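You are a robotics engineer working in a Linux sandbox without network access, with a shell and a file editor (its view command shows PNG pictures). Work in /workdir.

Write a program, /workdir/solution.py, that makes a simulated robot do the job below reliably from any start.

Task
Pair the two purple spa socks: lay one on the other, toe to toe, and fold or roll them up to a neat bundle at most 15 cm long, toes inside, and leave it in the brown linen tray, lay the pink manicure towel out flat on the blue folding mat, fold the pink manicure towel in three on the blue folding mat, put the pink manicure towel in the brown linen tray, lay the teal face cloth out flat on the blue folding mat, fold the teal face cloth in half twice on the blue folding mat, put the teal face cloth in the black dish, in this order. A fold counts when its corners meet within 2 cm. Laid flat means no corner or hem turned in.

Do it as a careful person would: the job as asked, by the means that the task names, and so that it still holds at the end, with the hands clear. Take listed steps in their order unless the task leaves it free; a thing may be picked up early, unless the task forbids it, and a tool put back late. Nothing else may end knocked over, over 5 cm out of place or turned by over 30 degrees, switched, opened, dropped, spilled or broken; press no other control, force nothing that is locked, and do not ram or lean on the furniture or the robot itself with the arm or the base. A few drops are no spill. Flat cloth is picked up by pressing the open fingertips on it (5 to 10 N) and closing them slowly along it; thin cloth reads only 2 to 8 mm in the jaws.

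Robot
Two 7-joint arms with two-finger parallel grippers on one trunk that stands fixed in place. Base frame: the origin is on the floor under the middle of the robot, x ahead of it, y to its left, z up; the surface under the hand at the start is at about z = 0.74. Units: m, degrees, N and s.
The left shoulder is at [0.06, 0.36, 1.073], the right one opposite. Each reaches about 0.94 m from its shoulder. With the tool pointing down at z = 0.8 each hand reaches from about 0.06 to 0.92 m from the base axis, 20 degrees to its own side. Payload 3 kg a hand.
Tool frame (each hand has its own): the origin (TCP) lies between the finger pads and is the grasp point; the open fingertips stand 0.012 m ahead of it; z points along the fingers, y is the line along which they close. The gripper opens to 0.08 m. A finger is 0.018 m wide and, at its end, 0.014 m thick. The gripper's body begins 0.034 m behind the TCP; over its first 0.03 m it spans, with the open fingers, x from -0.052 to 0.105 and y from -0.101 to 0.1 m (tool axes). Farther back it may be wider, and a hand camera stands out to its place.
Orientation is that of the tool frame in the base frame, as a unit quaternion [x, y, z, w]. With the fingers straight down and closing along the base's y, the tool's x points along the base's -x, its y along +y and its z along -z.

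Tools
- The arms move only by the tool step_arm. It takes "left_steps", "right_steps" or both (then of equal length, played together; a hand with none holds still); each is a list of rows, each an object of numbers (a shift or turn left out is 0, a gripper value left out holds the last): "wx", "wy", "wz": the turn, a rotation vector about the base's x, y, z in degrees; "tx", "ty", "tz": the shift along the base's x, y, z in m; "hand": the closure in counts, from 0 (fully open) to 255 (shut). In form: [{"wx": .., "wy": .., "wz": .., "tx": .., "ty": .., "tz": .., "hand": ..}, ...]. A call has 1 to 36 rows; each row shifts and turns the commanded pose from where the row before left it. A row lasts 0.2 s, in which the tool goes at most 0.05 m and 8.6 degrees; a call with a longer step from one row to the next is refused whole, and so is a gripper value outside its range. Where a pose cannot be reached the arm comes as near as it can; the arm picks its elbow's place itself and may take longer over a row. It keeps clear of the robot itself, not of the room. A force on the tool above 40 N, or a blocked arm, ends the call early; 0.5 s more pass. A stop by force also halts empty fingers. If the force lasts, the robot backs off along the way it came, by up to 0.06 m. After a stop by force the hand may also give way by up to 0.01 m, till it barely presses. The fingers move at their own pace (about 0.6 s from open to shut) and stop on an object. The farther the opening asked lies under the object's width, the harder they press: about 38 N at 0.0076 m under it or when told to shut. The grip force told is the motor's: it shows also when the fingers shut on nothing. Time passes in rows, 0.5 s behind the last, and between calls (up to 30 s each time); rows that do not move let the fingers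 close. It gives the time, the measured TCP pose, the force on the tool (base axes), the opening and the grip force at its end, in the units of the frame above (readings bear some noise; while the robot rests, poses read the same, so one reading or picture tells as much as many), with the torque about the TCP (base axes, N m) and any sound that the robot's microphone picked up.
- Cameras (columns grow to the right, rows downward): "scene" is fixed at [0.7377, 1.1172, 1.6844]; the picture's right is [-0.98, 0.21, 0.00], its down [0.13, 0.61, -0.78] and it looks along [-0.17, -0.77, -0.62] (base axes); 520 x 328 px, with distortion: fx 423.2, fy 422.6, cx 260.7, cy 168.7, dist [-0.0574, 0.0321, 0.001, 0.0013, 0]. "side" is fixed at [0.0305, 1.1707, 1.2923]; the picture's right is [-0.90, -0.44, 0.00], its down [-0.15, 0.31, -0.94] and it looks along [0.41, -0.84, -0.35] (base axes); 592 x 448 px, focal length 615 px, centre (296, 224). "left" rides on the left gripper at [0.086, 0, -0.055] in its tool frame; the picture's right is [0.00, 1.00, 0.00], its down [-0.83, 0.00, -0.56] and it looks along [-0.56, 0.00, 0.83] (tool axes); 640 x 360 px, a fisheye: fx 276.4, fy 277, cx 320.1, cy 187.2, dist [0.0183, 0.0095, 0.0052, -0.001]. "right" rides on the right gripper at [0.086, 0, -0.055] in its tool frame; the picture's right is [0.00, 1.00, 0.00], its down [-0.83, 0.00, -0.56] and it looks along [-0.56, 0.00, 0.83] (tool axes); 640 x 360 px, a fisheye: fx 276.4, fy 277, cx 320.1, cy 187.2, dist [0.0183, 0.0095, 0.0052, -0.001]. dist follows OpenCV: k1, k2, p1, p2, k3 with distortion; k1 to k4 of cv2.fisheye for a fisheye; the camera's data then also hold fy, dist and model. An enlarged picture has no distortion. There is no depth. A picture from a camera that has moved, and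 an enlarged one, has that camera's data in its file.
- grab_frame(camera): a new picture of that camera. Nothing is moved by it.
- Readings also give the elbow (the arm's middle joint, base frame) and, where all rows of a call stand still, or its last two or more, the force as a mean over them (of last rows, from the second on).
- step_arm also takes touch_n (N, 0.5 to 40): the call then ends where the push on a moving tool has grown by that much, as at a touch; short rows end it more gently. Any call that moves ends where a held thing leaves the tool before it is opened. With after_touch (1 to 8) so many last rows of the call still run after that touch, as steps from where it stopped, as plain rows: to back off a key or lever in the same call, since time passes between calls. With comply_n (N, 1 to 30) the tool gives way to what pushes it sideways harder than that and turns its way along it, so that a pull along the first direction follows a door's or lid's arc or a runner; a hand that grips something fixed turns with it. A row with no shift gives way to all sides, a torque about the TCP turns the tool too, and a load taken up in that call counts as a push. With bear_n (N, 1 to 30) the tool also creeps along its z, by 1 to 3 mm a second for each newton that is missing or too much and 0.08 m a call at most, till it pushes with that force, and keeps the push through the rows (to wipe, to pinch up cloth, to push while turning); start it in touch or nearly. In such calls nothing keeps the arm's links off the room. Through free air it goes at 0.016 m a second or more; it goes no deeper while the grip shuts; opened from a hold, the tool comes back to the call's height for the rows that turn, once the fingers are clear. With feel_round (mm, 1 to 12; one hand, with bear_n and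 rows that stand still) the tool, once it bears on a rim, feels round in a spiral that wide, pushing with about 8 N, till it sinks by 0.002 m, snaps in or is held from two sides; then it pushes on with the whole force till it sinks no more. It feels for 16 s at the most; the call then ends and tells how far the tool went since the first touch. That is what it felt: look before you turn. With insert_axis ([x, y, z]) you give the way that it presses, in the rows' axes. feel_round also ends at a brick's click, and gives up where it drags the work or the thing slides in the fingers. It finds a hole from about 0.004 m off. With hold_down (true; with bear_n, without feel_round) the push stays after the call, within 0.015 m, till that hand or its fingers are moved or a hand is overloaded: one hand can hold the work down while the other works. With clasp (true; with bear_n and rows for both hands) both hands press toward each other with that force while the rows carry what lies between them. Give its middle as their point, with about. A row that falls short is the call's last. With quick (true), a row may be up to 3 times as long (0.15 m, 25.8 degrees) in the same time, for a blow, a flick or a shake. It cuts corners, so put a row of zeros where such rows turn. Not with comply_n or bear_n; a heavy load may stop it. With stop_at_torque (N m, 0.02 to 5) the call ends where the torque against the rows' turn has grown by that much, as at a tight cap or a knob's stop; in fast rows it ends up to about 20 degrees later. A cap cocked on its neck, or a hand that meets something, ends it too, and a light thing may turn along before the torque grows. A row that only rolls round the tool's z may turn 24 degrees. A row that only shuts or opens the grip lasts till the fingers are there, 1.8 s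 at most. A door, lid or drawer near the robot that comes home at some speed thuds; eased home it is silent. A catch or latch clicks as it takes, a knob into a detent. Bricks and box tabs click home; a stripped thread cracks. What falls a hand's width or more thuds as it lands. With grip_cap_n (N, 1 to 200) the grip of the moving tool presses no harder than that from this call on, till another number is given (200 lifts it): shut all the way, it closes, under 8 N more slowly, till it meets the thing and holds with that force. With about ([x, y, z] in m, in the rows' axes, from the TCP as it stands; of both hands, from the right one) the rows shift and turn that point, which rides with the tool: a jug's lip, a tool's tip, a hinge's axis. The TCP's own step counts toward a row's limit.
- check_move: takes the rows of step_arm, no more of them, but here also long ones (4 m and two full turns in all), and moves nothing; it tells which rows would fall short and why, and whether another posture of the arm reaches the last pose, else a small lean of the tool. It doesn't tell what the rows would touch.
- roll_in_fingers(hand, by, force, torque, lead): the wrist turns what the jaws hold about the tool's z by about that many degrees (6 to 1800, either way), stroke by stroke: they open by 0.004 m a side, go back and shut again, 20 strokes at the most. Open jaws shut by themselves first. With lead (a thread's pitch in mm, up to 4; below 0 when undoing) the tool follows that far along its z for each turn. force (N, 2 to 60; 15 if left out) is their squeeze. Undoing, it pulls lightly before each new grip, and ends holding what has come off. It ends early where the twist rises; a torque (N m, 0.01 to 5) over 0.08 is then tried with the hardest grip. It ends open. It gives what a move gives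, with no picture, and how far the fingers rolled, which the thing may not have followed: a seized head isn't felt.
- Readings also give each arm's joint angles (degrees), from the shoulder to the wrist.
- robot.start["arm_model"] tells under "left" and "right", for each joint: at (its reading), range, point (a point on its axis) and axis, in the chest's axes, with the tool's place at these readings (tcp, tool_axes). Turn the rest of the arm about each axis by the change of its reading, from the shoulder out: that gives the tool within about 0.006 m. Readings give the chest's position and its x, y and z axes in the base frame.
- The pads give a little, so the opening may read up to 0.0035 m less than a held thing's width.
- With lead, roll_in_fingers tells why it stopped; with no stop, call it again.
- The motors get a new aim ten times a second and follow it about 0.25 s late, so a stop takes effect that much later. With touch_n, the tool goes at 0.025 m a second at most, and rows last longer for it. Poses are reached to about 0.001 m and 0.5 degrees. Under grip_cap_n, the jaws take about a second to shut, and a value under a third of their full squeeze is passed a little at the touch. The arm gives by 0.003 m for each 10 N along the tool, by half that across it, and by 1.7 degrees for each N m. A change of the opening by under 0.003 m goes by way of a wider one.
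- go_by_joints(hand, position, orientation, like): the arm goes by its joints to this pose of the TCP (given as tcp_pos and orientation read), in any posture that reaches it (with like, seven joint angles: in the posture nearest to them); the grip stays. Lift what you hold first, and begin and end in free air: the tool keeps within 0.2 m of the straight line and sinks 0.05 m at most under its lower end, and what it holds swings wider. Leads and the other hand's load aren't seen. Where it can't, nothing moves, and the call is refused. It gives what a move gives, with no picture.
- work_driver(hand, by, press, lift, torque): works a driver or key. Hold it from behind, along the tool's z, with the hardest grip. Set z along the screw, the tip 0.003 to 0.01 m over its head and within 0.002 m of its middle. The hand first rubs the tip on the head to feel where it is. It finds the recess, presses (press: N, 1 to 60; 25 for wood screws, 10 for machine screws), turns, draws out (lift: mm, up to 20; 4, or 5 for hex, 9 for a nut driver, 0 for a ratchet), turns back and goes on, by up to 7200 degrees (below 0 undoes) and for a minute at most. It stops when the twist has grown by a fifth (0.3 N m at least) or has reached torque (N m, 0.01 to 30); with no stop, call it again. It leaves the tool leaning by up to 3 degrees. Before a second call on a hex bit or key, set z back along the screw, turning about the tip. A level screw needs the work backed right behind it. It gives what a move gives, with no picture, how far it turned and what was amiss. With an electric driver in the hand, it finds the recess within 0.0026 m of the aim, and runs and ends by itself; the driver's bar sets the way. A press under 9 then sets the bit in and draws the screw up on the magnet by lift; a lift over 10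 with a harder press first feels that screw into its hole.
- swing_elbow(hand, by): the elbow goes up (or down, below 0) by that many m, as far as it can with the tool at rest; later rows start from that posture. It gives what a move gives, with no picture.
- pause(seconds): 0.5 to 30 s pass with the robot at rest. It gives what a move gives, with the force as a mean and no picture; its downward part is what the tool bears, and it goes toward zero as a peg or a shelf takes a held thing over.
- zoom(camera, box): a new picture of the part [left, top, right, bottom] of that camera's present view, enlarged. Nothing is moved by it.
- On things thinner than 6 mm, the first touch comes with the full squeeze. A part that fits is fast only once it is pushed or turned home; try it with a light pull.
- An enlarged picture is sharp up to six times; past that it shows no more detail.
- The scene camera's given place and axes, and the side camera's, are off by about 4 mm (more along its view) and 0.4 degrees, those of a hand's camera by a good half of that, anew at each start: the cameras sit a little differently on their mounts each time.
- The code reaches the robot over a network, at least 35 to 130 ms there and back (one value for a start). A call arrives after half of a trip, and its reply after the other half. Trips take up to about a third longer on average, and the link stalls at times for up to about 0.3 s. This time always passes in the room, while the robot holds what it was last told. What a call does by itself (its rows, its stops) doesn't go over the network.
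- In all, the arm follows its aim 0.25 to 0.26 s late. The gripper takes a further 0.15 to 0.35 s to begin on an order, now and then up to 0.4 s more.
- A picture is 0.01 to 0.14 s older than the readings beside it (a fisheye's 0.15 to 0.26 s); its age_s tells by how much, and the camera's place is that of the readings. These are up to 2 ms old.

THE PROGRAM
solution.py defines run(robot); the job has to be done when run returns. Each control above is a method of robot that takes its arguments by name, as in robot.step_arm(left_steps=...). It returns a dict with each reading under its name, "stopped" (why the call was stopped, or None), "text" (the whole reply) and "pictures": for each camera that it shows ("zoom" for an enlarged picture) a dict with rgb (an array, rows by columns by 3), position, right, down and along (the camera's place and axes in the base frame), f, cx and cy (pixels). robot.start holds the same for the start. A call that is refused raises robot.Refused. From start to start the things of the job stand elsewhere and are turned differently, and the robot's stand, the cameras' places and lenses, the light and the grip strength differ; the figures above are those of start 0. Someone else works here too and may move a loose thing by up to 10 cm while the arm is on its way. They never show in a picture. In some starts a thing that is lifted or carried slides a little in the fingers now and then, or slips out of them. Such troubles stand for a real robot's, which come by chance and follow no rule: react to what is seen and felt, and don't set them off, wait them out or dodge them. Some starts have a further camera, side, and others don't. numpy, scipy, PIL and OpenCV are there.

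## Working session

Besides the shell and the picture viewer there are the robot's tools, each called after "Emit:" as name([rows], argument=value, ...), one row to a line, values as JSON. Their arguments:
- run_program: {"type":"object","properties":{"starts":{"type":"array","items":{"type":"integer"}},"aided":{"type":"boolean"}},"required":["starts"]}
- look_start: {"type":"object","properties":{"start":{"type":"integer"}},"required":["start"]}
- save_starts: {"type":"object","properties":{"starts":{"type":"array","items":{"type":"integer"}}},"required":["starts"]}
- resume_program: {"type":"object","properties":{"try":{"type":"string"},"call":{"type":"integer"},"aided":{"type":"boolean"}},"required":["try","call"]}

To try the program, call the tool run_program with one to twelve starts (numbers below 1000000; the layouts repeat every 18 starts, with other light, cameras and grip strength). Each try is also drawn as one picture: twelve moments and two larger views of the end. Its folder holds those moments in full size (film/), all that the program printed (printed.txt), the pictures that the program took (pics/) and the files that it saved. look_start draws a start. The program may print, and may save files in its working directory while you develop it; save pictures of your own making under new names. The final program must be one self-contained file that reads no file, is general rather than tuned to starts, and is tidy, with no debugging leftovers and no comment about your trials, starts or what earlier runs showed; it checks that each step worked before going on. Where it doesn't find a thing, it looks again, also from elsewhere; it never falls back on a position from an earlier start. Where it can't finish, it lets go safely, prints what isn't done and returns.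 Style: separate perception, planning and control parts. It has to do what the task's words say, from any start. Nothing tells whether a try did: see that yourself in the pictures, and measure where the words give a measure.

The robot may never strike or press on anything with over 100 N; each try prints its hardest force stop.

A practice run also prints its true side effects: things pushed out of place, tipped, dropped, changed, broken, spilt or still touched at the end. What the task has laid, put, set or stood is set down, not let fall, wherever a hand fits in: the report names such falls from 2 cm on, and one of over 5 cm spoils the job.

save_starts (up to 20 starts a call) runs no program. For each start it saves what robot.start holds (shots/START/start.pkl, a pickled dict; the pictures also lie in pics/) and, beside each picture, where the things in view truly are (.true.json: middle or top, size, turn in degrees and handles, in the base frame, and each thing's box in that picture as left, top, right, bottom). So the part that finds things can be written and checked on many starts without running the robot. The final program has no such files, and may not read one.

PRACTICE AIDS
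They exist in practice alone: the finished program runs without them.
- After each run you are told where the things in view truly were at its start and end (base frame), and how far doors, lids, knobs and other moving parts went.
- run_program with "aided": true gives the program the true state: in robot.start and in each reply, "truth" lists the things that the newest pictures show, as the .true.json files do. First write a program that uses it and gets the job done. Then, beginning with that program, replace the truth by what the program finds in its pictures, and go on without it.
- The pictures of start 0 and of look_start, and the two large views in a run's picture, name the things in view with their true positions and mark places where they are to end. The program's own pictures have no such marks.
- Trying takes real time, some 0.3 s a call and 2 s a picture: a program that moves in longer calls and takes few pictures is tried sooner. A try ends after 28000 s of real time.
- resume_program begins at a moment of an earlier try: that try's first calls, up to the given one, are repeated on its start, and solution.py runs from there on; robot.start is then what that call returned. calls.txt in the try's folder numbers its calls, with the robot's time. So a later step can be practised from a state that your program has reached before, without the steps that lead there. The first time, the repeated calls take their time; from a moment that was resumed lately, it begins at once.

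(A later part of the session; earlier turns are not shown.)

```bash
cd /workdir/dev && cat p3_control.py
```

```text
# ======================================================================== control

MOST_ROWS = 36


class Unfinished(Exception):
    """A step of the job that could not be done."""


def closure(opening):
    return int(round(255 * np.clip(1 - opening / FULL_OPENING, 0, 1)))


def shift_row(shift):
    return dict(zip(("tx", "ty", "tz"), map(float, shift)))


def rows_along(poses, most_turn=8.55):
    """The shifts and turns that lead from each pose to the next."""
    rows = []
    for before, after in zip(poses, poses[1:]):
        turn = (after.rotation * before.rotation.inv()).as_rotvec(degrees=True)
        turn *= min(1.0, most_turn / (np.linalg.norm(turn) + 1e-9))
        rows.append(dict(shift_row(after.position - before.position), **dict(zip(("wx", "wy", "wz"), map(float, turn)))))
    return rows


class Arms:
    """Moves the two hands through poses and works their grippers."""

    def __init__(self, robot):
        self.robot = robot
        self.state = dict(robot.start)
        self.home_joints = {hand: list(robot.start[hand + "_joint angles"]) for hand in HANDS}
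        _D["arms"] = self  # DEV

    def position(self, hand):
        return np.array(self.state[hand + "_tcp_pos"], float)

    def rotation(self, hand):
        return Rotation.from_quat(self.state[hand + "_orientation"])

    def opening(self, hand):
        return self.state[hand + "_opening"]

    def push(self, hand):
        return self.state[hand + "_wrist_force"][2]

    def holds(self, hand):
        return 0.0009 < self.opening(hand) < 0.045 and self.state[hand + "_grip_force"] > 2

    def span(self):
        return dist(self.position("left"), self.position("right"))

    def pose(self, hand):
        """The pose that the arm is told to hold: where it is, less what it gives under a push."""
        give = 0.0003 * self.push(hand) if self.push(hand) > 2.5 else 0.0
        return Pose.of(self.position(hand) - [0, 0, give], self.rotation(hand), hand)

    def elbow_lean(self, hand):
        """How far the elbow is to the side of the upright plane through shoulder and wrist."""
        wrist = self.position(hand) - self.rotation(hand).apply([0, 0, 0.207]) - SHOULDER[hand]
        return abs(cross(unit(wrist[:2]), (self.state[hand + "_elbow"] - SHOULDER[hand])[:2]))

    def _step(self, rows, **options):
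        reply = self.robot.step_arm(**{hand + "_steps": r for hand, r in rows.items()}, **options)
        self.state.update(reply)
        if reply["stopped"] and "as was asked" not in reply["stopped"]: note("stopped:", reply["stopped"][:130])  # DEV
        trace(self)  # DEV
        return not reply["stopped"]

    def _from_here(self, paths):
        return {hand: [self.pose(hand)] + (path if isinstance(path, list) else [path]) for hand, path in paths.items()}

    def can_follow(self, paths):
        """Whether the arms would get through these poses."""
        paths = self._from_here(paths)
        rows = {hand + "_steps": rows_along([paths[hand][0]] + track, 180)
                for hand, track in interpolate(paths, 0.12, 30).items()}
        try:
            reply = self.robot.check_move(**rows)
        except self.robot.Refused:
            note("check refused")  # DEV
            return False
        if "every row" not in reply["text"]: note("check", reply["text"][:150], len(next(iter(rows.values()))))  # DEV
        return not any("would fall short" in key for key in reply)

    def move(self, paths, speed=0.24, opening=None, settle=0, within=0.01, **options):
        """Take each hand through its poses, in step with the other; True if all arrive."""
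        paths = self._from_here(paths)
        rows = {hand: rows_along([paths[hand][0]] + track) + [{}] * settle
                for hand, track in interpolate(paths, speed * ROW_TIME).items()}
        for hand, width in (opening or {}).items():
            rows[hand][0]["hand"] = closure(width)
        for first in range(0, len(next(iter(rows.values()))), MOST_ROWS):
            if not self._step({hand: r[first:first + MOST_ROWS] for hand, r in rows.items()}, **options):
                return False

        def arrived():
            return all(dist(self.position(hand), path[-1].position) < within for hand, path in paths.items())

        if not arrived():
            self._step({hand: [{}] * 2 for hand in paths})
            note("lag", {h: (self.position(h) - p[-1].position).round(3) for h, p in paths.items()}, {h: (p[-1].as_vector().round(2), round(stretch(h, p[-1]), 3)) for h, p in paths.items()})  # DEV
        return arrived()

    def route(self, poses):
        """Paths over the things on the table to these poses; a hand with none goes to rest."""
        crowded = dist(self.position("left")[:2], self.position("right")[:2]) < 0.38
        paths = {}
        for hand in HANDS:
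            here, there = self.pose(hand), poses.get(hand) or rest_pose(hand)
            first, last = (pose.at_height(max(pose.position[2], TRAVEL_Z)) for pose in (here, there))
            stops = [first] + [first.shifted([0.03, 0.12 * SIDE[hand], 0.03])] * crowded
            stops += [stops[-1].towards(last, 0.5), last]
            paths[hand] = [within_reach(hand, pose) for pose in stops] + [there]
        return paths

    def travel(self, poses, opening=None, settle=0):
        """Go to these poses with empty hands; if the arms get stuck, try again from rest."""
        if self.move(self.route(poses), opening=opening, settle=settle):
            return True
        self.withdraw()
        return self.move(self.route(poses), opening=opening, settle=settle)

    def withdraw(self):
        """Bring the hands to rest one at a time, by the joints where the straight way is barred."""
        for hand in HANDS + HANDS:
            rest = rest_pose(hand)
            if dist(self.position(hand), rest.position) < 0.01:
                continue
            path = {hand: self.route({})[hand]}
            if self.can_follow(path) and self.move(path):
                continue
            self.lift([hand], max(TRAVEL_Z - self.position(hand)[2], 0.01))
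            self._go_by_joints(hand, rest)

    def _go_by_joints(self, hand, pose):
        """Go to a pose in free air, in the posture nearest to the one at the start."""
        with suppress(self.robot.Refused):
            self.state.update(self.robot.go_by_joints(hand=hand, position=pose.position.tolist(), like=self.home_joints[hand],
                                                      orientation=pose.rotation.as_quat().tolist()))
        note("by joints", hand, self.state[hand + "_joint angles"], round(self.elbow_lean(hand), 3))  # DEV

    def straighten(self):
        """Bring an elbow that has drifted to the side upright again, and untwist the upper arm."""
        for hand in HANDS:
            if self.elbow_lean(hand) > 0.11 and abs(self.state[hand + "_joint angles"][2]) < 85:
                note("elbow", hand, round(self.elbow_lean(hand), 3), self.state[hand + "_joint angles"])  # DEV
                with suppress(self.robot.Refused):
                    self.state.update(self.robot.swing_elbow(hand=hand, by=0.25))
            if abs(self.state[hand + "_joint angles"][2]) >= 85:
                note("twisted", hand, round(self.elbow_lean(hand), 3), self.state[hand + "_joint angles"])  # DEV
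                self._go_by_joints(hand, self.pose(hand))

    def lift(self, hands, by=0.06):
        return self.move(hover({hand: self.pose(hand) for hand in hands}, by))

    def open_jaws(self, hands, opening, shift, rows):
        """Open the jaws evenly while the hands shift."""
        return self._step({hand: [dict(shift_row(np.asarray(shift) / rows), hand=closure(width))
                                  for width in np.linspace(self.opening(hand), opening, rows + 1)[1:]] for hand in hands})

    def press(self, hands, force):
        """Creep down till the fingertips bear on what lies under them; False if an arm is stopped."""
        for rows in (6, 5, 5, 5):
            if not self._step({hand: [{}] * rows for hand in hands}, bear_n=force):
                return False
            if all(self.push(hand) > 0.6 * force for hand in hands):
                break
        return True

    def pinch(self, grips, force):
        """Press the open fingertips on the cloth and sweep the outer ones up to the inner ones."""
        if not self.press(grips, force):
            return False
        steps = {}
        for hand, grip in grips.items():
            poses, widths = zip(*grip.closing(self.pose(hand), self.opening(hand)))
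            steps[hand] = [dict(row, hand=closure(width)) for row, width in zip(rows_along((self.pose(hand),) + poses), widths)]
        if not self._step(steps, bear_n=force) or any(self.state[hand + "_grip_force"] < 15 for hand in grips):
            self._step({hand: [{"hand": closure(0.0)}] * 2 for hand in grips})
        note("pinch", {h: (round(float(self.position(h)[2]), 4), self.opening(h), self.state[h + "_grip_force"], self.push(h)) for h in grips})  # DEV
        return all(self.holds(hand) for hand in grips)

    def pull_taut(self, widest):
        """Draw the two hands apart till the cloth between them is taut."""
        apart = unit(self.position("left") - self.position("right"))
        count = int(np.clip((widest - self.span()) / 0.006, 1, MOST_ROWS - 1))
        self._step({hand: [shift_row(apart * step * SIDE[hand]) for step in [0.003] * count + [-0.004]] for hand in HANDS},
                   touch_n=3.0, after_touch=1)

    def carry(self, paths, speed, settle=0):
        """Move with cloth in the hands; if that fails, set it down and return False."""
        if self.move(paths, speed, settle=settle, within=0.035) and all(self.holds(hand) for hand in paths):
            return True
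        self.set_down(list(paths))
        return False

    def set_down(self, hands):
        """Lower what the hands hold till it lies on something, and let go."""
        if any(self.holds(hand) for hand in hands):
            for height, options in ((0.83, {}), (0.775, {"touch_n": 4.0})):
                self.move({hand: within_reach(hand, self.pose(hand).at_height(min(height, self.position(hand)[2] - 0.001)))
                           for hand in hands}, 0.15, **options)
        self.let_go(hands)

    def finish(self):
        """Set down whatever is still held and bring the hands clear of everything."""
        with suppress(self.robot.Refused):
            holding = [hand for hand in HANDS if self.holds(hand)]
            if holding:
                self.set_down(holding)
            self.withdraw()

    def let_go(self, hands, opening=0.045):
        if not self.open_jaws(hands, opening, [0, 0, 0.004], 3):
            self._step({hand: [{"hand": closure(opening)}] for hand in hands})
        self.lift(hands)

    def smooth_off(self, hands, way, opening):
        """Let go with the fingertips on the cloth, so that the outer one smooths the pinched end out."""
        self._step({hand: [{}] * 3 for hand in hands}, bear_n=3.0)
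        self.open_jaws(hands, opening, at(way * (opening / 2 - 0.003), 0), 4)
        self.lift(hands)

    def slip_off(self, hands, way, by=0.045, opening=0.06, rise=0.0):
        """Let go just above the table while moving on, so that the hem runs out of the fingers."""
        self.open_jaws(hands, opening, at(way * by, rise), 5)
        self.move({hand: self.pose(hand).shifted(at(way * 0.004, 0.002)) for hand in hands}, settle=1)
        self.lift(hands, 0.05)

    def sweep_off(self, hands, way):
        """Let go of a folded flap and brush its edge over, that way."""
        self.open_jaws(hands, 0.05, at(way * 0.015, 0.003), 3)
        self.move({hand: [within_reach(hand, self.pose(hand).shifted(at(way * ahead, up)), 6.0)
                          for ahead, up in ((0.008, 0.012), (0.045, 0.018), (0.05, 0.07))] for hand in hands}, 0.1)


class Eyes:
    """Takes the hands' cameras to the things and remembers where they were seen."""

    SEARCH = [np.array(place) for place in ((0.45, -0.2), (0.75, -0.2), (0.5, 0.35), (0.75, 0.2), (0.45, -0.5),
                                            (0.75, -0.5), (0.35, 0.1), (0.75, 0.5))]

    def __init__(self, robot, arms):
        self.robot, self.arms = robot, arms
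        self.lenses = {}
        self.offsets = dict.fromkeys(HANDS, 0.0)
        self.dazzled = set()    # the hands whose cameras have washed a cloth out
        self.windows = {}       # for each thing the middle and the half size of the place to look at
        self.mat = None

    def _picture(self, hand, box=None):
        if box is None:
            picture = self.lenses[hand] = self.robot.grab_frame(camera=hand)["pictures"][hand]
        else:
            reply = self.robot.zoom(camera=hand, box=box)
            picture = reply["pictures"]["zoom"]
            _D["truth"] = reply.get("truth")  # DEV
        return dict(picture, position=picture["position"] - picture["along"] * self.offsets[hand] / picture["along"][2])

    def _close_picture(self, hand, points):
        """An enlarged picture from a hand's camera that takes in these points."""
        position, rotation = self.arms.position(hand), self.arms.rotation(hand)
        axes = rotation.apply(CAMERA_AXES_IN_TOOL)
        lens = dict(self.lenses.get(hand) or self._picture(hand), position=position + rotation.apply(CAMERA_IN_TOOL),
                    right=axes[0], down=axes[1], along=axes[2])
        u, v = project(lens, points)
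        rows, cols = lens["rgb"].shape[:2]
        return self._picture(hand, [int(np.clip(u.min(), 0, cols - 40)), int(np.clip(v.min(), 0, rows - 40)),
                                    int(np.clip(u.max(), 40, cols)), int(np.clip(v.max(), 40, rows))])

    def _go_and_look(self, hand, pose):
        self.arms.travel({hand: pose}, opening={hand: FULL_OPENING}, settle=3)

    def _lookout(self, place):
        """The hand that is to look at a place: the other one if the nearer one's camera is too bright."""
        hand = nearer_hand(place + Y * 0.22)
        return OTHER[hand] if self.dazzled == {hand} and self.mat.clearance(place) > 0 else hand

    def _look_at(self, hand, middle, half, z):
        """Look down on a part of the table from two places. A wide picture is less bright than an enlarged one."""
        grid = Grid(middle, half, 0.001)
        border = grid.points(z)[::20, ::20].reshape(-1, 3)
        poses = view_poses(hand, middle, float(np.clip(max(half[0] / 0.46, half[1] / 0.7), 0.28, 0.5)))
        pictures = []
        for pose in poses:
            self._go_and_look(hand, pose)
            pictures.insert(0, self._picture(hand) if self.dazzled == set(HANDS) else self._close_picture(hand, border))
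        self.arms.straighten()
        return grid, pictures

    def expect(self, thing, points, margin=0.05):
        """Note that a thing should now lie around these points."""
        low, high = np.min(points, 0), np.max(points, 0)
        self.windows[thing] = (low + high) / 2, np.minimum((high - low) / 2 + margin, [0.23, 0.34])

    def locate(self, thing):
        """Find a thing in a wide picture from above: where it was last seen, or else all over the table."""
        places = ([self.windows[thing][0]] if thing in self.windows else []) + self.SEARCH
        recentred = 0
        while places:
            place = places.pop(0)
            hand = nearer_hand(place)
            self._go_and_look(hand, view_poses(hand, place, 0.48)[1])
            picture, shapes = self._picture(hand), []
            dump("wide", picture)  # DEV
            for other in THINGS:
                if other is not thing and other in self.windows:
                    continue
                found = find_thing(picture, other, self.mat)[:2 if other is SOCKS else 1]
                if found and other is MAT:
                    self.mat = found[0]
                if found and self.mat is not None:
                    self.expect(other, np.vstack([shape.box for shape in found]), 0.06)
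                    shapes = found if other is thing else shapes
            if shapes and thing.rigid and dist(shapes[0].centre, place) > 0.2 and recentred < 2:
                places.insert(0, shapes[0].centre)
                recentred += 1
            elif shapes:
                return shapes[0]
        raise Unfinished("the " + thing.name + " could not be found")

    def find_mat(self):
        """Find the mat, and use it to tell how high the hands' cameras really are."""
        self.locate(MAT)
        for hand in reversed(HANDS):
            grid, pictures = self._look_at(hand, self.mat.centre, np.array([0.2, 0.29]), MAT_Z)
            self.offsets[hand] += camera_offset(pictures, grid)
            note("offset", hand, self.offsets[hand], self.mat.centre, self.mat.length, self.mat.width)  # DEV

    def watch(self, thing):
        """The cloths of a thing seen from close by, the largest first."""
        cloths = []
        for attempt in range(5):
            if thing not in self.windows or (attempt and not cloths):
                self.locate(thing)
            hand = self._lookout(self.windows[thing][0])
            grid, pictures = self._look_at(hand, *self.windows[thing], thing.z)
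            if hand not in self.dazzled and any(is_washed_out(picture, self.mat) for picture in pictures):
                note("dazzled", hand)  # DEV
                self.dazzled.add(hand)
                return self.watch(thing)
            dump(thing.colour, (pictures, *self.windows[thing], thing.z))  # DEV
            cloths = see_cloths(pictures, grid, thing.z, thing.colour)
            whole = all(cloth.whole for cloth in cloths)
            if cloths:
                self.expect(thing, np.vstack([cloth.shape.outline for cloth in cloths]), 0.045 if whole else 0.09)
                if (whole and cloths[0].is_measured) or attempt == 4:
                    report(thing, cloths)  # DEV
                    return cloths
            note("cut off")  # DEV
        raise Unfinished("the " + thing.name + " could not be seen")

    def shift_of(self, hand, thing, points):
        """How far a thing has been moved, as a hand just above it sees it."""
        picture = self._picture(hand)
        shift = displacement(picture, thing, points, self.mat)
        if thing.rigid or shift.any(): dump("near" + thing.colour, (picture, points))  # DEV
        return shift
```

```bash
cd /workdir/dev && cat p4_job.py
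```

```text
# ======================================================================== the job

LONGEST_BUNDLE = 0.148
CORNERS_MEET = 0.019


class Task:
    """What the parts of the job share: the arms, the eyes and getting hold of cloth."""

    def __init__(self, arms, eyes, thing, steps):
        self.arms, self.eyes, self.thing = arms, eyes, thing
        self.steps, self.steps_done = steps, 0
        self.chance = np.random.default_rng(0)
        self.cloths = []
        self.found_moved = False

    def watch(self):
        self.cloths = self.eyes.watch(self.thing)
        return self.cloths[0]

    def choose(self, grips, onward=lambda hand, grip, pose: []):
        """The grips and poses, by hand, with which the arms get to one or two grips and on from there, or None."""
        for shared, poses in pair_options(*grips) if len(grips) == 2 else single_options(*grips):
            paths = self.arms.route(hover(poses))
            for hand, pose in poses.items():
                paths[hand] += [pose, pinched(shared, poses)[hand]] + onward(hand, shared[hand], pose)
            if self.arms.can_follow(paths):
                return shared, poses
        note("no option", [grip.point for grip in grips])  # DEV
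        return None

    def approach(self, grips, poses):
        """Bring the open fingers down to these grips, unless the cloth was moved meanwhile."""
        if not all(can_reach(hand, pose) and clears_wall(pose, self.eyes.mat) for hand, pose in poses.items()):
            note("out of reach", {h: (p.as_vector(), stretch(h, p)) for h, p in poses.items()})  # DEV
            return False
        if not self.arms.travel(hover(poses), opening={hand: grip.opening for hand, grip in grips.items()}, settle=1):
            return False
        points = np.vstack([cloth.surface for cloth in self.cloths])
        shift = self.eyes.shift_of(next(iter(poses)), self.thing, points)
        self.found_moved = shift.any() and not self.found_moved
        if self.found_moved:
            self.eyes.expect(self.thing, points[:, :2] + shift, 0.07)
        return not self.found_moved and self.arms.move(poses)

    def take(self, grips, poses, force=7.0, thinnest=0.0):
        """Pinch at these grips; True if every hand has hold of at least that much cloth."""
        if not self.approach(grips, poses):
            return False
        if self.arms.pinch(grips, force) and all(self.arms.opening(hand) > thinnest for hand in grips):
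            return True
        self.arms.let_go(list(grips), max(grip.opening for grip in grips.values()))
        return False

    def take_one(self, hand, grip, turn=0.0, **options):
        return self.take({hand: grip}, {hand: grip.pose_for(hand, turn)}, **options)

    def rub(self, pulls, turn, force):
        """Press the fingertips on the cloth at some grips and draw each along by its pull; False if out of reach."""
        def drawn(_, grip, pose):
            return [replace(pose.shifted(at(pulls[grip], 0)), yaw=pose.yaw + turn)]

        choice = self.choose(list(pulls), drawn)
        if choice:
            grips = choice[0]
            if self.approach(*choice) and self.arms.press(grips, force):
                note("rub", {h: (self.arms.position(h), self.arms.push(h), pulls[g]) for h, g in grips.items()}, round(turn, 1))  # DEV
                self.arms.move({hand: drawn(hand, grip, self.arms.pose(hand)) for hand, grip in grips.items()},
                               0.04, settle=1, bear_n=force)
                note("rubbed", {h: (self.arms.position(h), self.arms.state[h + "_wrist_force"]) for h in grips})  # DEV
            self.arms.lift(grips)
        return bool(choice)

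    def container_shift(self, hand, container, shape):
        """How far the container under a hand has been moved since it was seen."""
        return self.eyes.shift_of(hand, container, np.c_[shape.points, np.full(len(shape.points), container.z)])


class SockTask(Task):
    """Pairs the socks where they lie, folds them up and puts the bundle in the tray."""

    HAND = "left"

    def __init__(self, arms, eyes):
        super().__init__(arms, eyes, SOCKS, ("pair the two purple spa socks", "fold the socks up to a bundle",
                                             "leave the bundle in the brown linen tray"))

    def perform(self):
        for _ in range(3):
            self.steps_done = 0
            pair = self.pair_up()
            self.steps_done = 1
            if self.fold_toes_in(pair) and self.fold_up(pair):
                self.steps_done = 2
                if self.stow(-pair.leg):
                    self.steps_done = 3
                    return
            self.eyes.locate(SOCKS)
        raise Unfinished("the socks did not stay in a bundle")

    def pair_up(self):
        """Move one sock onto the other, first its cuff and then its toe; returns the lower sock."""
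        base = None
        for _ in range(16):
            tag("pairing")  # DEV
            self.watch()
            shapes = [cloth.shape for cloth in self.cloths]
            socks = [sock for sock in map(fit_sock, shapes) if sock]
            note("socks", [(round(c.shape.area, 4), round(c.level(50), 4)) for c in self.cloths], len(socks))  # DEV
            if len(socks) == 2 and socks[0].lies_like(socks[1]):
                top, base = sorted(socks, key=lambda sock: sock.heel @ socks[0].heel_side)
                self.move_end(top.cuff, top.leg, top.toe, base.cuff + base.leg * 0.008, base.leg, base, 0.045)
                continue
            if base is None or not covers(shapes, base):
                base = socks[0] if socks else None
            loose = part_beside(shapes, base) if base else None
            note("loose", loose and loose.area)  # DEV
            if base and len(shapes) == 1 and (loose is None or loose.area < 0.12 * base.shape.area):
                return base
            if loose is not None and len(shapes) == 1:
                toe, foot = loose_end(loose, base.cuff)
                if abs(dist(toe, base.cuff) - dist(base.toe, base.cuff)) < 0.06 and dist(toe, base.toe) > 0.05:
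                    self.move_end(toe, foot if foot @ base.foot > 0.5 else base.foot, base.cuff,
                                  base.toe + base.foot * 0.008, base.foot, base, 0.052)
                    continue
            self.lay_out(loose or shapes[-1], base)
            self.eyes.locate(SOCKS)
        raise Unfinished("the socks could not be laid on one another")

    def move_end(self, tip, outward, anchor, goal, goal_outward, base, opening):
        """Lay one end of the upper sock on that of the lower one."""
        grip, turn = Grip.at_edge(tip, outward, TABLE_Z + LAYER, opening), turn_between(outward, goal_outward)
        if self.take_one(self.HAND, grip, turn):
            start = self.arms.pose(self.HAND)
            end = Pose(at(goal - goal_outward * dist(tip, grip.point), TABLE_Z + FINGERTIP + 0.011), start.yaw + turn)
            if self.arms.carry({self.HAND: sock_swing(self.HAND, start, end, anchor, base.heel_side)}, 0.16):
                self.arms.smooth_off([self.HAND], goal_outward, opening + 0.005)

    def lay_out(self, shape, base):
        """Pick a sock up by an end and lay it stretched out beside the other one. Of one that lies
        doubled, the top layer alone is taken, at either end."""
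        sock, mat = fit_sock(shape), self.eyes.mat
        is_doubled = shape.length < 0.25 and any(shape is cloth.shape for cloth in self.cloths)
        away_from = base.heel if base and not is_doubled else shape.middle + self.chance.normal(0, 0.04, 2)
        tip, outward = (sock.toe, sock.foot) if sock else loose_end(shape, away_from)
        hand = "left" if tip[1] > mat.centre[1] - mat.length / 2 else "right"
        end, way, foot = sock_lane(hand, mat, base, [cloth.shape for cloth in self.cloths])
        if sock and base and sock.bend != base.bend:
            foot = -foot
        cloth = min(self.cloths, key=lambda c: np.linalg.norm(c.shape.outline - tip, axis=1).min())
        height = max(cloth.height_near(tip - outward * 0.03), TABLE_Z + LAYER)
        grip = top_grip(cloth, tip - outward * 0.045, outward) if is_doubled else Grip.at_edge(tip, outward, height, 0.055)
        turn = turn_between(outward, foot)
        note("lay out", is_doubled, tip, outward, end, way, turn)  # DEV
        if self.take_one(hand, grip, turn, force=2.5 if is_doubled else 7.0):
            start = self.arms.pose(hand)
            path = [Pose(stop, start.yaw + turn) for stop in trail(end, way, 0.30, TABLE_Z)]
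            path = [within_reach(hand, pose) for pose in [start.at_height(1.05)] + path]
            if self.arms.carry({hand: path[:2]}, 0.2, settle=3) and self.arms.carry({hand: path[2:]}, 0.15):
                self.arms.slip_off([hand], way)
            self.eyes.expect(SOCKS, [end, end - way * 0.35], 0.2)

    def fold_over(self, grip, target, way, top, thinnest):
        """Pinch one end of the pair and fold it over to a target, where that end points that way."""
        turn = turn_between(grip.outward, -way)
        if self.take_one(self.HAND, grip, turn, thinnest=thinnest):
            start = self.arms.pose(self.HAND)
            end = Pose(at(target, top + FINGERTIP + 0.004), start.yaw + turn)
            if self.arms.carry({self.HAND: fold_arc(self.HAND, start, end)}, 0.14):
                self.arms.sweep_off([self.HAND], way)

    def fold_toes_in(self, pair):
        """Fold both feet over the heels onto the legs."""
        for _ in range(4):
            grip = Grip.at_edge(pair.toe, pair.foot, TABLE_Z + 2 * LAYER, 0.062, 6.0)
            self.fold_over(grip, pair.heel + pair.leg * (dist(grip.point, pair.heel) - 0.03), pair.leg, TABLE_Z + 0.01, 0.0)
            tag("half")  # DEV
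            shape = self.watch().shape
            note("half", shape.length, shape.width)  # DEV
            if len(self.cloths) == 1 and shape.length < 0.26 and shape.width < 0.14:
                return True
            pair = fit_sock(shape)
            if pair is None or len(self.cloths) > 1:
                break
        return False

    def fold_up(self, pair):
        """Fold the heels over onto the cuffs, which covers the toes."""
        for thinnest in (0.0062, 0.0062, 0.0, 0.0):
            cloth = self.cloths[0]
            heel, cuff = ends_along(cloth, pair.leg)
            grip, target = Grip.at_edge(heel, -pair.leg, TABLE_Z + 0.015, 0.065, 6.0), cuff - pair.leg * 0.035
            self.fold_over(grip, target, pair.leg, max(cloth.height_near(target), TABLE_Z + 0.012) + 0.012, thinnest)
            tag("bundle")  # DEV
            self.watch()
            if self.is_bundle():
                return True
            if self.cloths[0].shape.length < 0.19:
                break
        return False

    def is_bundle(self):
        cloth = self.cloths[0]
        note("bundle", len(self.cloths), cloth.shape.length, cloth.shape.width, cloth.shape.diameter, cloth.level(50), cloth.level(95))  # DEV
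        return len(self.cloths) == 1 and cloth.shape.length <= LONGEST_BUNDLE

    def stow(self, spine):
        """Carry the bundle, whose last fold faces the way spine, into the tray."""
        for _ in range(6):
            tray = self.eyes.locate(TRAY)
            note("clearance", tray.clearance(self.cloths[0].surface[:, :2]).min())  # DEV
            if tray.contains(self.cloths[0]):
                return True
            spine = turned(spine, self.carry_bundle(tray, spine))
            tag("moved")  # DEV
            self.watch()
            if not self.is_bundle():
                break
        return False

    def carry_bundle(self, tray, spine):
        """Bring the bundle to the tray, or nearer to it if no hand reaches both; returns by how much it was turned."""
        arms, cloth, way = self.arms, self.cloths[0], tray.side_towards(-Y)[0]
        grip = bundle_grip(cloth, spine)
        hand, goal, to_tray = bundle_route(grip, tray, self.eyes.mat)
        turn = turn_between(spine, way)
        if not self.take_one(hand, grip, turn, thinnest=0.0075):
            return 0.0
        start = arms.pose(hand).at_height(TABLE_Z + (0.12 if to_tray else 0.10))
        place = goal + turned(start.xy - cloth.shape.centre, turn) * 0.6
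        above = Pose(at(place - way * 0.035, start.position[2]), start.yaw + turn)
        self.eyes.expect(SOCKS, [place, start.xy], 0.13)
        if arms.carry({hand: [within_reach(hand, start.towards(above, share)) for share in (0, 0.5, 1)]}, 0.16, settle=1):
            spy("scene", arms.position(hand) - [0, 0, 0.04], 0.13, "carried")  # DEV
            if to_tray:
                place = place + self.container_shift(hand, TRAY, tray)
            self.eyes.expect(SOCKS, [place], 0.13)
            if arms.carry({hand: bundle_landing(hand, above.moved_to(place, FLOOR_Z + FINGERTIP + 0.014), way)}, 0.08):
                note("down", arms.push(hand), goal)  # DEV
                arms.let_go([hand], 0.07)
        return turn

    def still_holds(self):
        self.watch()
        return self.is_bundle() and self.eyes.locate(TRAY).contains(self.cloths[0])


class LinenTask(Task):
    """Lays a cloth out flat on the mat, folds it and tows it into a container."""

    def __init__(self, arms, eyes, thing, folds, tow):
        super().__init__(arms, eyes, thing, ("lay the %s out flat" % thing.name, "fold the " + thing.name,
                                             "put the %s in the %s" % (thing.name, tow.container.name)))
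        self.folds, self.tow = folds, tow
        self.weave = None
        self.spreads_in_a_row = None

    def perform(self):
        for _ in range(9):
            self.steps_done = 0
            self.weave = Weave(self.lay_flat())
            self.steps_done = 1
            if all(self.fold(fold) for fold in self.folds):
                self.steps_done = 2
                if self.stow():
                    self.steps_done = 3
                    return
        raise Unfinished("the %s did not stay folded" % self.thing.name)

    def lay_flat(self):
        """Work on the cloth till it lies flat and square on the mat, and return it as it is seen then."""
        linen, mat = self.thing, self.eyes.mat
        place, laid_way, shares = place_on_mat(mat, linen), None, []
        self.spreads_in_a_row = 1
        for _ in range(40):
            cloth = self.watch()
            outline = cloth.outline
            shares.append(cloth.shape.area / linen.area)
            if is_flat(cloth, linen) and lies_square(cloth.shape, linen, mat):
                off = place - outline.middle
                note("off place", off, mat.clearance(outline.corners).min())  # DEV
                if mat.clearance(outline.corners).min() > 0.002:
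                    return cloth
                way = mat.side_towards(off - 0.6 * mat.axis * (off @ mat.axis))[0]
                if self.stroke(outline, way, off @ way):
                    continue
            elif laid_way is not None and shares[-1] > 0.86 and outline.stray < 0.03 and cloth.ridge < 0.0125:
                way, laid_way = -laid_way, None
                if self.stroke(outline, way, 0.035):
                    continue
            is_stuck = len(shares) > 2 and shares[-1] < 0.8 and shares[-1] < min(shares[-3:-1]) + 0.04
            laid_way = self.open_up(cloth, place, is_stuck and self.spreads_in_a_row > 1)
        raise Unfinished("the %s would not lie flat" % linen.name)

    def stroke(self, outline, way, by):
        """Press on the hem that faces that way and draw it outward, which smooths the cloth and moves it."""
        tag("stroked")  # DEV
        self.eyes.expect(self.thing, np.vstack([outline.corners, outline.corners + way * by]))
        return self.rub(hem_pulls(outline, way, by), 0.0, 3.0)

    def open_up(self, cloth, place, afresh):
        """Spread the cloth by a hem if one shows, or else unfurl it; returns the way it was spread."""
        corners, share = find_corners(cloth), cloth.shape.area / self.thing.area
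        folded = share < 0.55 and cloth.outline.stray < 0.012
        least = 0.5 if share < 0.48 and self.spreads_in_a_row else 0.04
        hems = [] if afresh or folded else [hem for hem in rate_hems(cloth.shape, corners, self.thing) if hem[0] > least]
        for _, a, b in sorted(hems, key=lambda hem: -hem[0] * self.chance.uniform(0.8, 1.2))[:3]:
            choice = self.choose(hem_grips(cloth, a, b))
            if choice:
                tag("spread")  # DEV
                self.spreads_in_a_row += 1
                return self.spread(*choice, place) if self.take(*choice) else None
        tag("unfurled")  # DEV
        if folded or not corners or self.chance.random() < 0.25 * afresh:
            tag("plucked")  # DEV
            self.unfurl(top_grip(cloth, cloth.shape.middle, direction(self.chance.uniform(0, 360))), place, 2.5)
        else:
            corner = max(corners, key=lambda c: rate_corner(c) + 0.2 * self.chance.random())
            grip = corner_grip(cloth, corner, -corner.inward, 0.06)
            self.unfurl(replace(grip, point=grip.point + corner.inward * self.chance.uniform(0.012, 0.025)), place, 7.0)
        self.spreads_in_a_row = 0
        return None

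    def unfurl(self, grip, place, force):
        """Lift the cloth by one point so that it falls open, and trail it across the mat."""
        hand = "left" if grip.point[1] > -0.1 or (grip.point[0] < 0.6 and grip.point[1] > -0.2) else "right"
        way, hang = -SIDE[hand] * Y, self.thing.diagonal - 0.06
        turn = np.clip(turn_between(grip.outward, way) + self.chance.uniform(-30, 30), -140, 140)
        if self.take_one(hand, grip, turn, force=force):
            start = self.arms.pose(hand)
            stops = trail(place + way * min(hang / 2 - 0.02, 0.16), way, hang, MAT_Z)
            path = [within_reach(hand, pose) for pose in [start.at_height(1.02)] + [Pose(stop, start.yaw + turn) for stop in stops]]
            self.eyes.expect(self.thing, self.eyes.mat.box, 0.03)
            if self.arms.carry({hand: path[:2]}, 0.24, settle=1) and self.arms.carry({hand: path[2:]}, 0.2):
                self.arms.slip_off([hand], way)

    def spread(self, grips, poses, place):
        """Lift the hem that both hands hold, stretch it and lay the cloth down behind it."""
        arms, yaw = self.arms, poses["left"].yaw
        side = np.sign(perp(direction(yaw)) @ grips["left"].outward)
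        middle = at(0.15 * (poses["left"].xy + poses["right"].xy) + 0.7 * (place + X * 0.04), 0.94)
        yaw += np.clip(-90 - yaw, -30, 30)
        self.eyes.expect(self.thing, self.eyes.mat.box, 0.03)
        raised = [hover({hand: arms.pose(hand) for hand in HANDS}), hand_pair(middle, arms.span() - 0.004, yaw)]
        if not arms.carry(by_hand(raised), 0.24):
            return None
        arms.pull_taut(self.thing.length - 0.005)
        options = list(laying_options(self.thing, place, middle, yaw, arms.span(), side, grips["left"].opening))
        way, swing, laying = next((option for option in options if arms.can_follow(by_hand(option[1] + option[2]))), options[-1])
        note("laying", round(arms.span(), 3), round(yaw), way.round())  # DEV
        if not (arms.carry(by_hand(swing), 0.24, settle=1) and arms.carry(by_hand(laying), 0.16)):
            return None
        arms.slip_off(HANDS, way)
        return way

    def fold(self, fold):
        """Make one fold; True if its corners meet."""
        for _ in range(4):
            before = self.cloths[0].outline
            self.turn_flap(before, fold)
            tag("fold")  # DEV
            after = self.watch().outline
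            if after.stray > before.stray + 0.012 or abs(after.sides.sum() - before.sides.sum()) > 0.04:
                return self.adjust_flap(before, fold)
        return False

    def turn_flap(self, outline, fold):
        moves = fold.moves(outline)

        def arc(hand, grip, start):
            lean = outward_lean(start.yaw, dist(*moves.values())) if len(moves) == 2 else 0.0
            return fold_arc(hand, start, Pose(at(moves[grip], MAT_Z + fold.top + FINGERTIP), start.yaw, lean))

        choice = self.choose(list(moves), arc)
        if choice and self.take(*choice, thinnest=0.0032 * fold.layers):
            grips = choice[0]
            if self.arms.carry({hand: arc(hand, grip, self.arms.pose(hand)) for hand, grip in grips.items()}, 0.12):
                self.arms.sweep_off(list(grips), -next(iter(moves)).outward)

    def adjust_flap(self, before, fold):
        """Draw a flap that has just been laid to where it belongs; True if its corners meet then."""
        goals = fold.goals(before)
        for nudges_left in (3, 2, 1, 0):
            cloth = self.cloths[0]
            misfit = fold.misfit(before, cloth.outline)
            ends = self.weave.flap_ends(cloth, fold.way, 1 / fold.layers, goals)
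            note("FLAP", self.folds.index(fold), None if ends is None else (fold.errors(ends, goals, cloth.outline) * 1000).round().tolist(), "gap %.4f" % (-1 if ends is None else fold.gap(fold.errors(ends, goals, cloth.outline))), "misfit %.4f" % misfit, (Outline(cloth.outline.facing(fold.way), 0).sides - fold.sides_after(before)).round(4), "stray %.4f top %.4f %.4f" % (cloth.outline.stray, cloth.level(50), cloth.level(97)), None if ends is None else ((ends - goals) @ -fold.way * 1000).round())  # DEV
            if ends is None:    # the hem may be turned in: smooth it out
                ends = goals + fold.way * 0.02
            errors = fold.errors(ends, goals, cloth.outline)
            mendable = fold.mendable(errors)
            is_worth_it = np.linalg.norm(mendable, axis=1).max() > 0.007 * fold.layers and fold.gap(errors - mendable) < CORNERS_MEET
            if not is_worth_it or misfit > 0.05 or not nudges_left or not self.rub(*fold.nudges(ends, mendable), 4.0):
                break
            tag("nudged")  # DEV
            self.watch()
        return fold.gap(errors) < CORNERS_MEET and misfit < 0.022

    def stow(self):
        """Bring the folded cloth into its container; True if it lies there still folded."""
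        folded, turn = self.cloths[0].outline, 0.0
        for _ in range(5):
            container = self.eyes.locate(self.tow.container)
            note("clearance", container.clearance(self.cloths[0].outline.corners).min())  # DEV
            if container.contains(self.cloths[0]):
                return True
            turn += self.tow_in(container, turned(self.tow.lead, turn))
            tag("stowed")  # DEV
            self.watch()
            spy("scene", at(self.cloths[0].outline.middle, 0.76), 0.17, "stowed_s")  # DEV
            if not self.is_still_folded(folded, turn):
                break
        return False

    def is_still_folded(self, folded, turn):
        """Whether the cloth, turned by that much, has kept its outline, and its layers meet at the last flap's corners."""
        cloth, fold = self.cloths[0], self.folds[-1]
        now, then = Outline(cloth.outline.facing(turned(fold.way, turn)), 0), Outline(folded.facing(fold.way), 0)
        ends = self.weave.flap_ends(cloth, fold.way, 1 / fold.layers, now.corners[[3, 2]])
        note("STOWED turn %d" % turn, ((now.sides - then.sides) * 1000).round(), "stray %.4f" % cloth.outline.stray, None if ends is None else ((ends - now.corners[[3, 2]]) @ np.c_[turned(-fold.way, turn), perp(turned(fold.way, turn))] * 1000).round().tolist(), "top %.4f %.4f" % (cloth.level(50), cloth.level(97)), None if ends is None else [round(1000 * scatter([end] + cloth.tips_at(now.corners[k], now.outward_at(k)))) for end, k in zip(ends, (3, 2))])  # DEV
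        if ends is None or max(np.abs(now.sides - then.sides).max(), cloth.outline.stray) > 0.018:
            return False
        return all(scatter([end] + cloth.tips_at(now.corners[k], now.outward_at(k))) < CORNERS_MEET + 0.002
                   for end, k in zip(ends, (3, 2) if fold.layers == 1 else (3,)))

    def tow_in(self, container, lead):
        """Tow the cloth into the container by the end that faces lead; returns by how much it was turned."""
        arms, hand, tow, outline = self.arms, "right", self.tow, self.cloths[0].outline
        goal, way, stops = tow.berth(container, self.eyes.mat)
        if container.clearance(outline.middle) > 0:
            lead = way = way if (goal - outline.middle) @ way > -0.01 else -way
            stops = []
        grip = tow.grip(outline, lead)
        turn = turn_between(grip.outward, way)
        if not self.take_one(hand, grip, turn, force=tow.force, thinnest=0.007):
            return 0.0
        start = arms.pose(hand)
        if V.get("spy"): spy("side" if "side" in arms.robot.start["pictures"] else "scene", arms.position(hand), 0.1, "pinched")  # DEV
        self.eyes.expect(self.thing, [outline.middle, goal], 0.17)
        if arms.carry({hand: tow.approach(hand, start, grip.outward, stops)}, 0.1, settle=1):
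            spy("scene", arms.position(hand) - [0, -0.05, 0.04], 0.2, "carried")  # DEV
            if stops:
                goal = goal + self.container_shift(hand, tow.container, container)
            self.eyes.expect(self.thing, [goal], self.thing.length / 2 - 0.01)
            if arms.carry({hand: tow.landing(hand, goal + way * dist(grip.point, outline.middle), way, start.yaw + turn)}, 0.1):
                note("release", arms.position(hand), arms.push(hand), arms.opening(hand))  # DEV
                arms.slip_off([hand], way, 0.023, FULL_OPENING, 0.004)
        return arms.pose(hand).yaw - start.yaw


def do_job(arms, eyes, socks, linens):
    """Do the parts of the job in their order. The linen can be done without the socks, but
    a cloth that is left on the mat is in the way of the next one."""
    eyes.find_mat()
    try:
        socks.perform()
    except Unfinished as trouble:
        print("Left the socks:", trouble)
    for linen in linens:
        linen.perform()
    if socks.steps_done == len(socks.steps) and not socks.still_holds():
        socks.steps_done = 1


def run(robot):
    arms = Arms(robot)
    eyes = Eyes(robot, arms)
    socks = SockTask(arms, eyes)
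    linens = [LinenTask(arms, eyes, TOWEL, TOWEL_FOLDS, TOWEL_TOW),
              LinenTask(arms, eyes, FACE_CLOTH, FACE_CLOTH_FOLDS, FACE_CLOTH_TOW)]
    try:
        do_job(arms, eyes, socks, linens)
    except (Unfinished, robot.Refused) as trouble:
        print("Stopped:", trouble)
    finally:
        arms.finish()
        left = [step for task in [socks] + linens for step in task.steps[task.steps_done:]]
        print("Not done: " + "; ".join(left) + "." if left else "The job is done.")
```

```bash
cd /workdir/dev && cat devlib.py r17.py r16.py build.sh
```

```text
import os, time, pickle, traceback
_D={'n':0,'arms':None,'t0':time.time()}
def note(*a):
    ar=_D['arms']
    with open('log.txt','a') as f:
        print('[%.0f|%.0fs]'%(ar.state['clock'] if ar else 0,time.time()-_D['t0']),*a,file=f)
def keep(tag,rgb):
    _D['n']+=1; cv2.imwrite('m%03d_%s.png'%(_D['n'],tag),np.ascontiguousarray(rgb[...,::-1])); note('pic',_D['n'],tag)
def dump(tag,obj):
    _D['d']=_D.get('d',0)+1; _D['lastd']=_D['d']
    pickle.dump(obj,open('d%03d_%s.pkl'%(_D['d'],tag),'wb'))
def startno():
    import re
    return int(re.findall(r'start(\d+)',os.getcwd())[-1])
def spy(cam,P,rad,tag=None):
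    ar=_D['arms']; P=np.array(P,float)
    if cam not in _D: _D[cam]=ar.robot.grab_frame(camera=cam)['pictures'][cam]
    c=_D[cam]; u,v=project(c,P); a=c['f']*rad/dist(P,c['position']); H,W=c['rgb'].shape[:2]
    try: keep(tag or cam,ar.robot.zoom(camera=cam,box=[int(max(0,u-a)),int(max(0,v-a)),int(min(W,u+a)),int(min(H,v+a))])['pictures']['zoom']['rgb'])
    except Exception as e: note('spy failed',e)
def truth(name):
    return [t for t in (_D['arms'].state.get('truth') or []) if name in t['name']]
np.set_printoptions(precision=4,suppress=True,linewidth=200)
def heat(h,lo,hi):
    im=cv2.applyColorMap(np.uint8(np.clip((np.nan_to_num(h,nan=lo)-lo)/(hi-lo),0,1)*255),cv2.COLORMAP_TURBO)[...,::-1].copy(); im[np.isnan(h)]=0; return im
def draw_cloth(cloth,corners=(),marks=()):
    im=cloth.rgb.copy(); g=cloth.shape.grid
    for c in corners:
        p=tuple(int(v) for v in g.to_cell(c.point)); cv2.circle(im,p,3,(255,255,0),1)
        cv2.putText(im,'%d/%d/%d'%(100*c.likeness,c.angle,1000*(c.height-MAT_Z)),(p[0]-25,p[1]-6),0,0.42,(255,255,255),1)
    for m in marks: cv2.circle(im,tuple(int(v) for v in g.to_cell(m[:2])),7,(0,255,0),2)
    h=cv2.resize(heat(cloth.heights,0.74,0.78),None,fx=1/3,fy=1/3,interpolation=cv2.INTER_AREA); im[:h.shape[0],:h.shape[1]][h.any(2)]=h[h.any(2)]
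    return im
def ticket():
    import fcntl
    with open('/workdir/dev/ticket','r+') as f:
        fcntl.flock(f,fcntl.LOCK_EX); n=int(f.read() or 0); f.seek(0); f.write(str(n+1)); return n
V={}
def trace(arms):
    with open('trace.txt','a') as f:
        print('%.1f'%arms.state['clock'],*['%s %s lean %.2f %s'%(h[0],arms.pose(h).as_vector().round(2).tolist(),arms.elbow_lean(h),[round(j) for j in arms.state[h+'_joint angles']]) for h in HANDS],file=f)
def true_corners(thing):
    return [np.array(t['corners']) for t in (_D.get('truth') or []) if t['name'][:12]==thing.name[:12] and 'corners' in t]
def report(thing,cloths):
    c=cloths[0]; im=draw_cloth(c); T=true_corners(thing)
    if not T and 'truth' in _D['arms'].robot.start:
        _D['truth']=_D['arms'].robot.grab_frame(camera=nearer_hand(c.shape.centre+Y*0.22)).get('truth'); T=true_corners(thing); note('truth by wide')
    for k,C in enumerate(T):
        for i,p in enumerate(C):
            q=c.eye[:2]+(p[:2]-c.eye[:2])*(c.eye[2]-c.z)/(c.eye[2]-p[2]); cv2.circle(im,tuple(int(v) for v in c.shape.grid.to_cell(q)),3,[(255,255,0),(255,0,0),(0,0,255),(255,255,255)][i if len(T)==1 else 3*k],-1)
    keep(thing.colour+'_'+_D.pop('tag','look'),im); _D['T']=T; note('dump',_D['lastd'])
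    note('TRUE',thing.colour,[C.round(4).tolist() for C in T])
def tag(t): _D['tag']=t
def spread_of(C):
    C=np.array(C)[:,:2]; return round(float(np.linalg.norm(C[:,None]-C[None],axis=2).max()),4)


_w=Task.watch
def _watch(self):
    if self.arms.state['clock']>V.get('cap',900) or time.time()-_D['t0']>V.get('wall',4300): raise Unfinished('time cap')
    return _w(self)
Task.watch=_watch
def rot(folds,a): return tuple(replace(f,way=turned(f.way,a).round()) for f in folds)
MODES={'A':(90,-Y,dict(bite=0.056)),'a':(90,-Y,dict(bite=0.066)),'B':(90,X,dict(bite=0.07,scoop=8.0)),'C':(0,X,dict(bite=0.072)),'D':(180,X,dict(bite=0.06,stack=0.0,force=7.0))}
def face_cycles(arms,eyes,order):
    for cycle,mode in enumerate(order):
        a,lead,kw=MODES[mode]; folds=rot(FACE_CLOTH_FOLDS,a); tow=replace(FACE_CLOTH_TOW,lead=lead,**kw)
        t=LinenTask(arms,eyes,FACE_CLOTH,folds,tow); note('CYCLE',cycle,mode)
        while True:
            t.weave=Weave(t.lay_flat()); before=t.cloths[0].outline
            ok=[]
            for f in folds:
                before=t.cloths[0].outline; ok.append(t.fold(f))
                if f.misfit(before,t.cloths[0].outline)>0.022: ok=None; break
            if ok: break
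        folded=t.cloths[0].outline; note('BEFORE',mode,ok,t.is_still_folded(folded,0.0))
        for _ in range(2):
            container=eyes.locate(DISH); turn=t.tow_in(container,lead)
            tag('stowed'); t.watch()
            if turn: break
        o=t.cloths[0].outline; goal,way,_=tow.berth(container,eyes.mat)
        note('VERDICT',mode,t.is_still_folded(folded,turn),'in',container.contains(t.cloths[0]),'clear %.4f'%container.clearance(o.corners).min(),'off',(o.middle-goal)@np.c_[way,perp(way)],'skew %d'%wrap(heading(o.corners[1]-o.corners[0])-heading(container.axis),0,90))
        if arms.state['clock']>V['cap']-170: break
        t.unfurl(top_grip(t.cloths[0],t.cloths[0].shape.middle,direction(60*cycle+startno()*30)),place_on_mat(eyes.mat,FACE_CLOTH),2.5)
def run(robot):
    s=startno(); k=[72,73,75,77,78,80,81,83,85,86,87,68].index(s); V.update(cap=1150,spy=1)
    try:
        arms=Arms(robot); eyes=Eyes(robot,arms); eyes.find_mat()
        socks=SockTask(arms,eyes)
        if s!=75:
            try: socks.perform(); note('SOCKS done')
            except Unfinished as e: note('SOCKS failed',e)
        if s==75:
            t=LinenTask(arms,eyes,TOWEL,TOWEL_FOLDS,TOWEL_TOW); t.perform(); note('TOWEL done')
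        if s==80:
            note('RECOVERY'); socks.lay_out(socks.cloths[0].shape,None); eyes.locate(SOCKS); socks.perform(); note('SOCKS done again')
        face_cycles(arms,eyes,{72:'ACBa',87:'aBCA',85:'BAaC',68:'CaAB',73:'ADaB',77:'DaAC',78:'aBDA',80:'ABCa',81:'BaAD',83:'CAaD',86:'DABa',75:'aABC'}[s])
    except Exception: note(traceback.format_exc())
    arms.finish(); note('END')
_w=Task.watch
def _watch(self):
    if self.arms.state['clock']>1900 or time.time()-_D['t0']>6300: raise Unfinished('time cap')
    return _w(self)
Task.watch=_watch
_run=run
def run(robot):
    try: _run(robot)
    except Exception: note(traceback.format_exc())
    note('END')
#!/bin/bash
cd /workdir/dev; cat p0_head.py devlib.py p1_perception.py p2_planning.py p3_control.py $(ls p4_job.py 2>/dev/null) "$@" > ../solution.py; python3 -m py_compile ../solution.py && date
```

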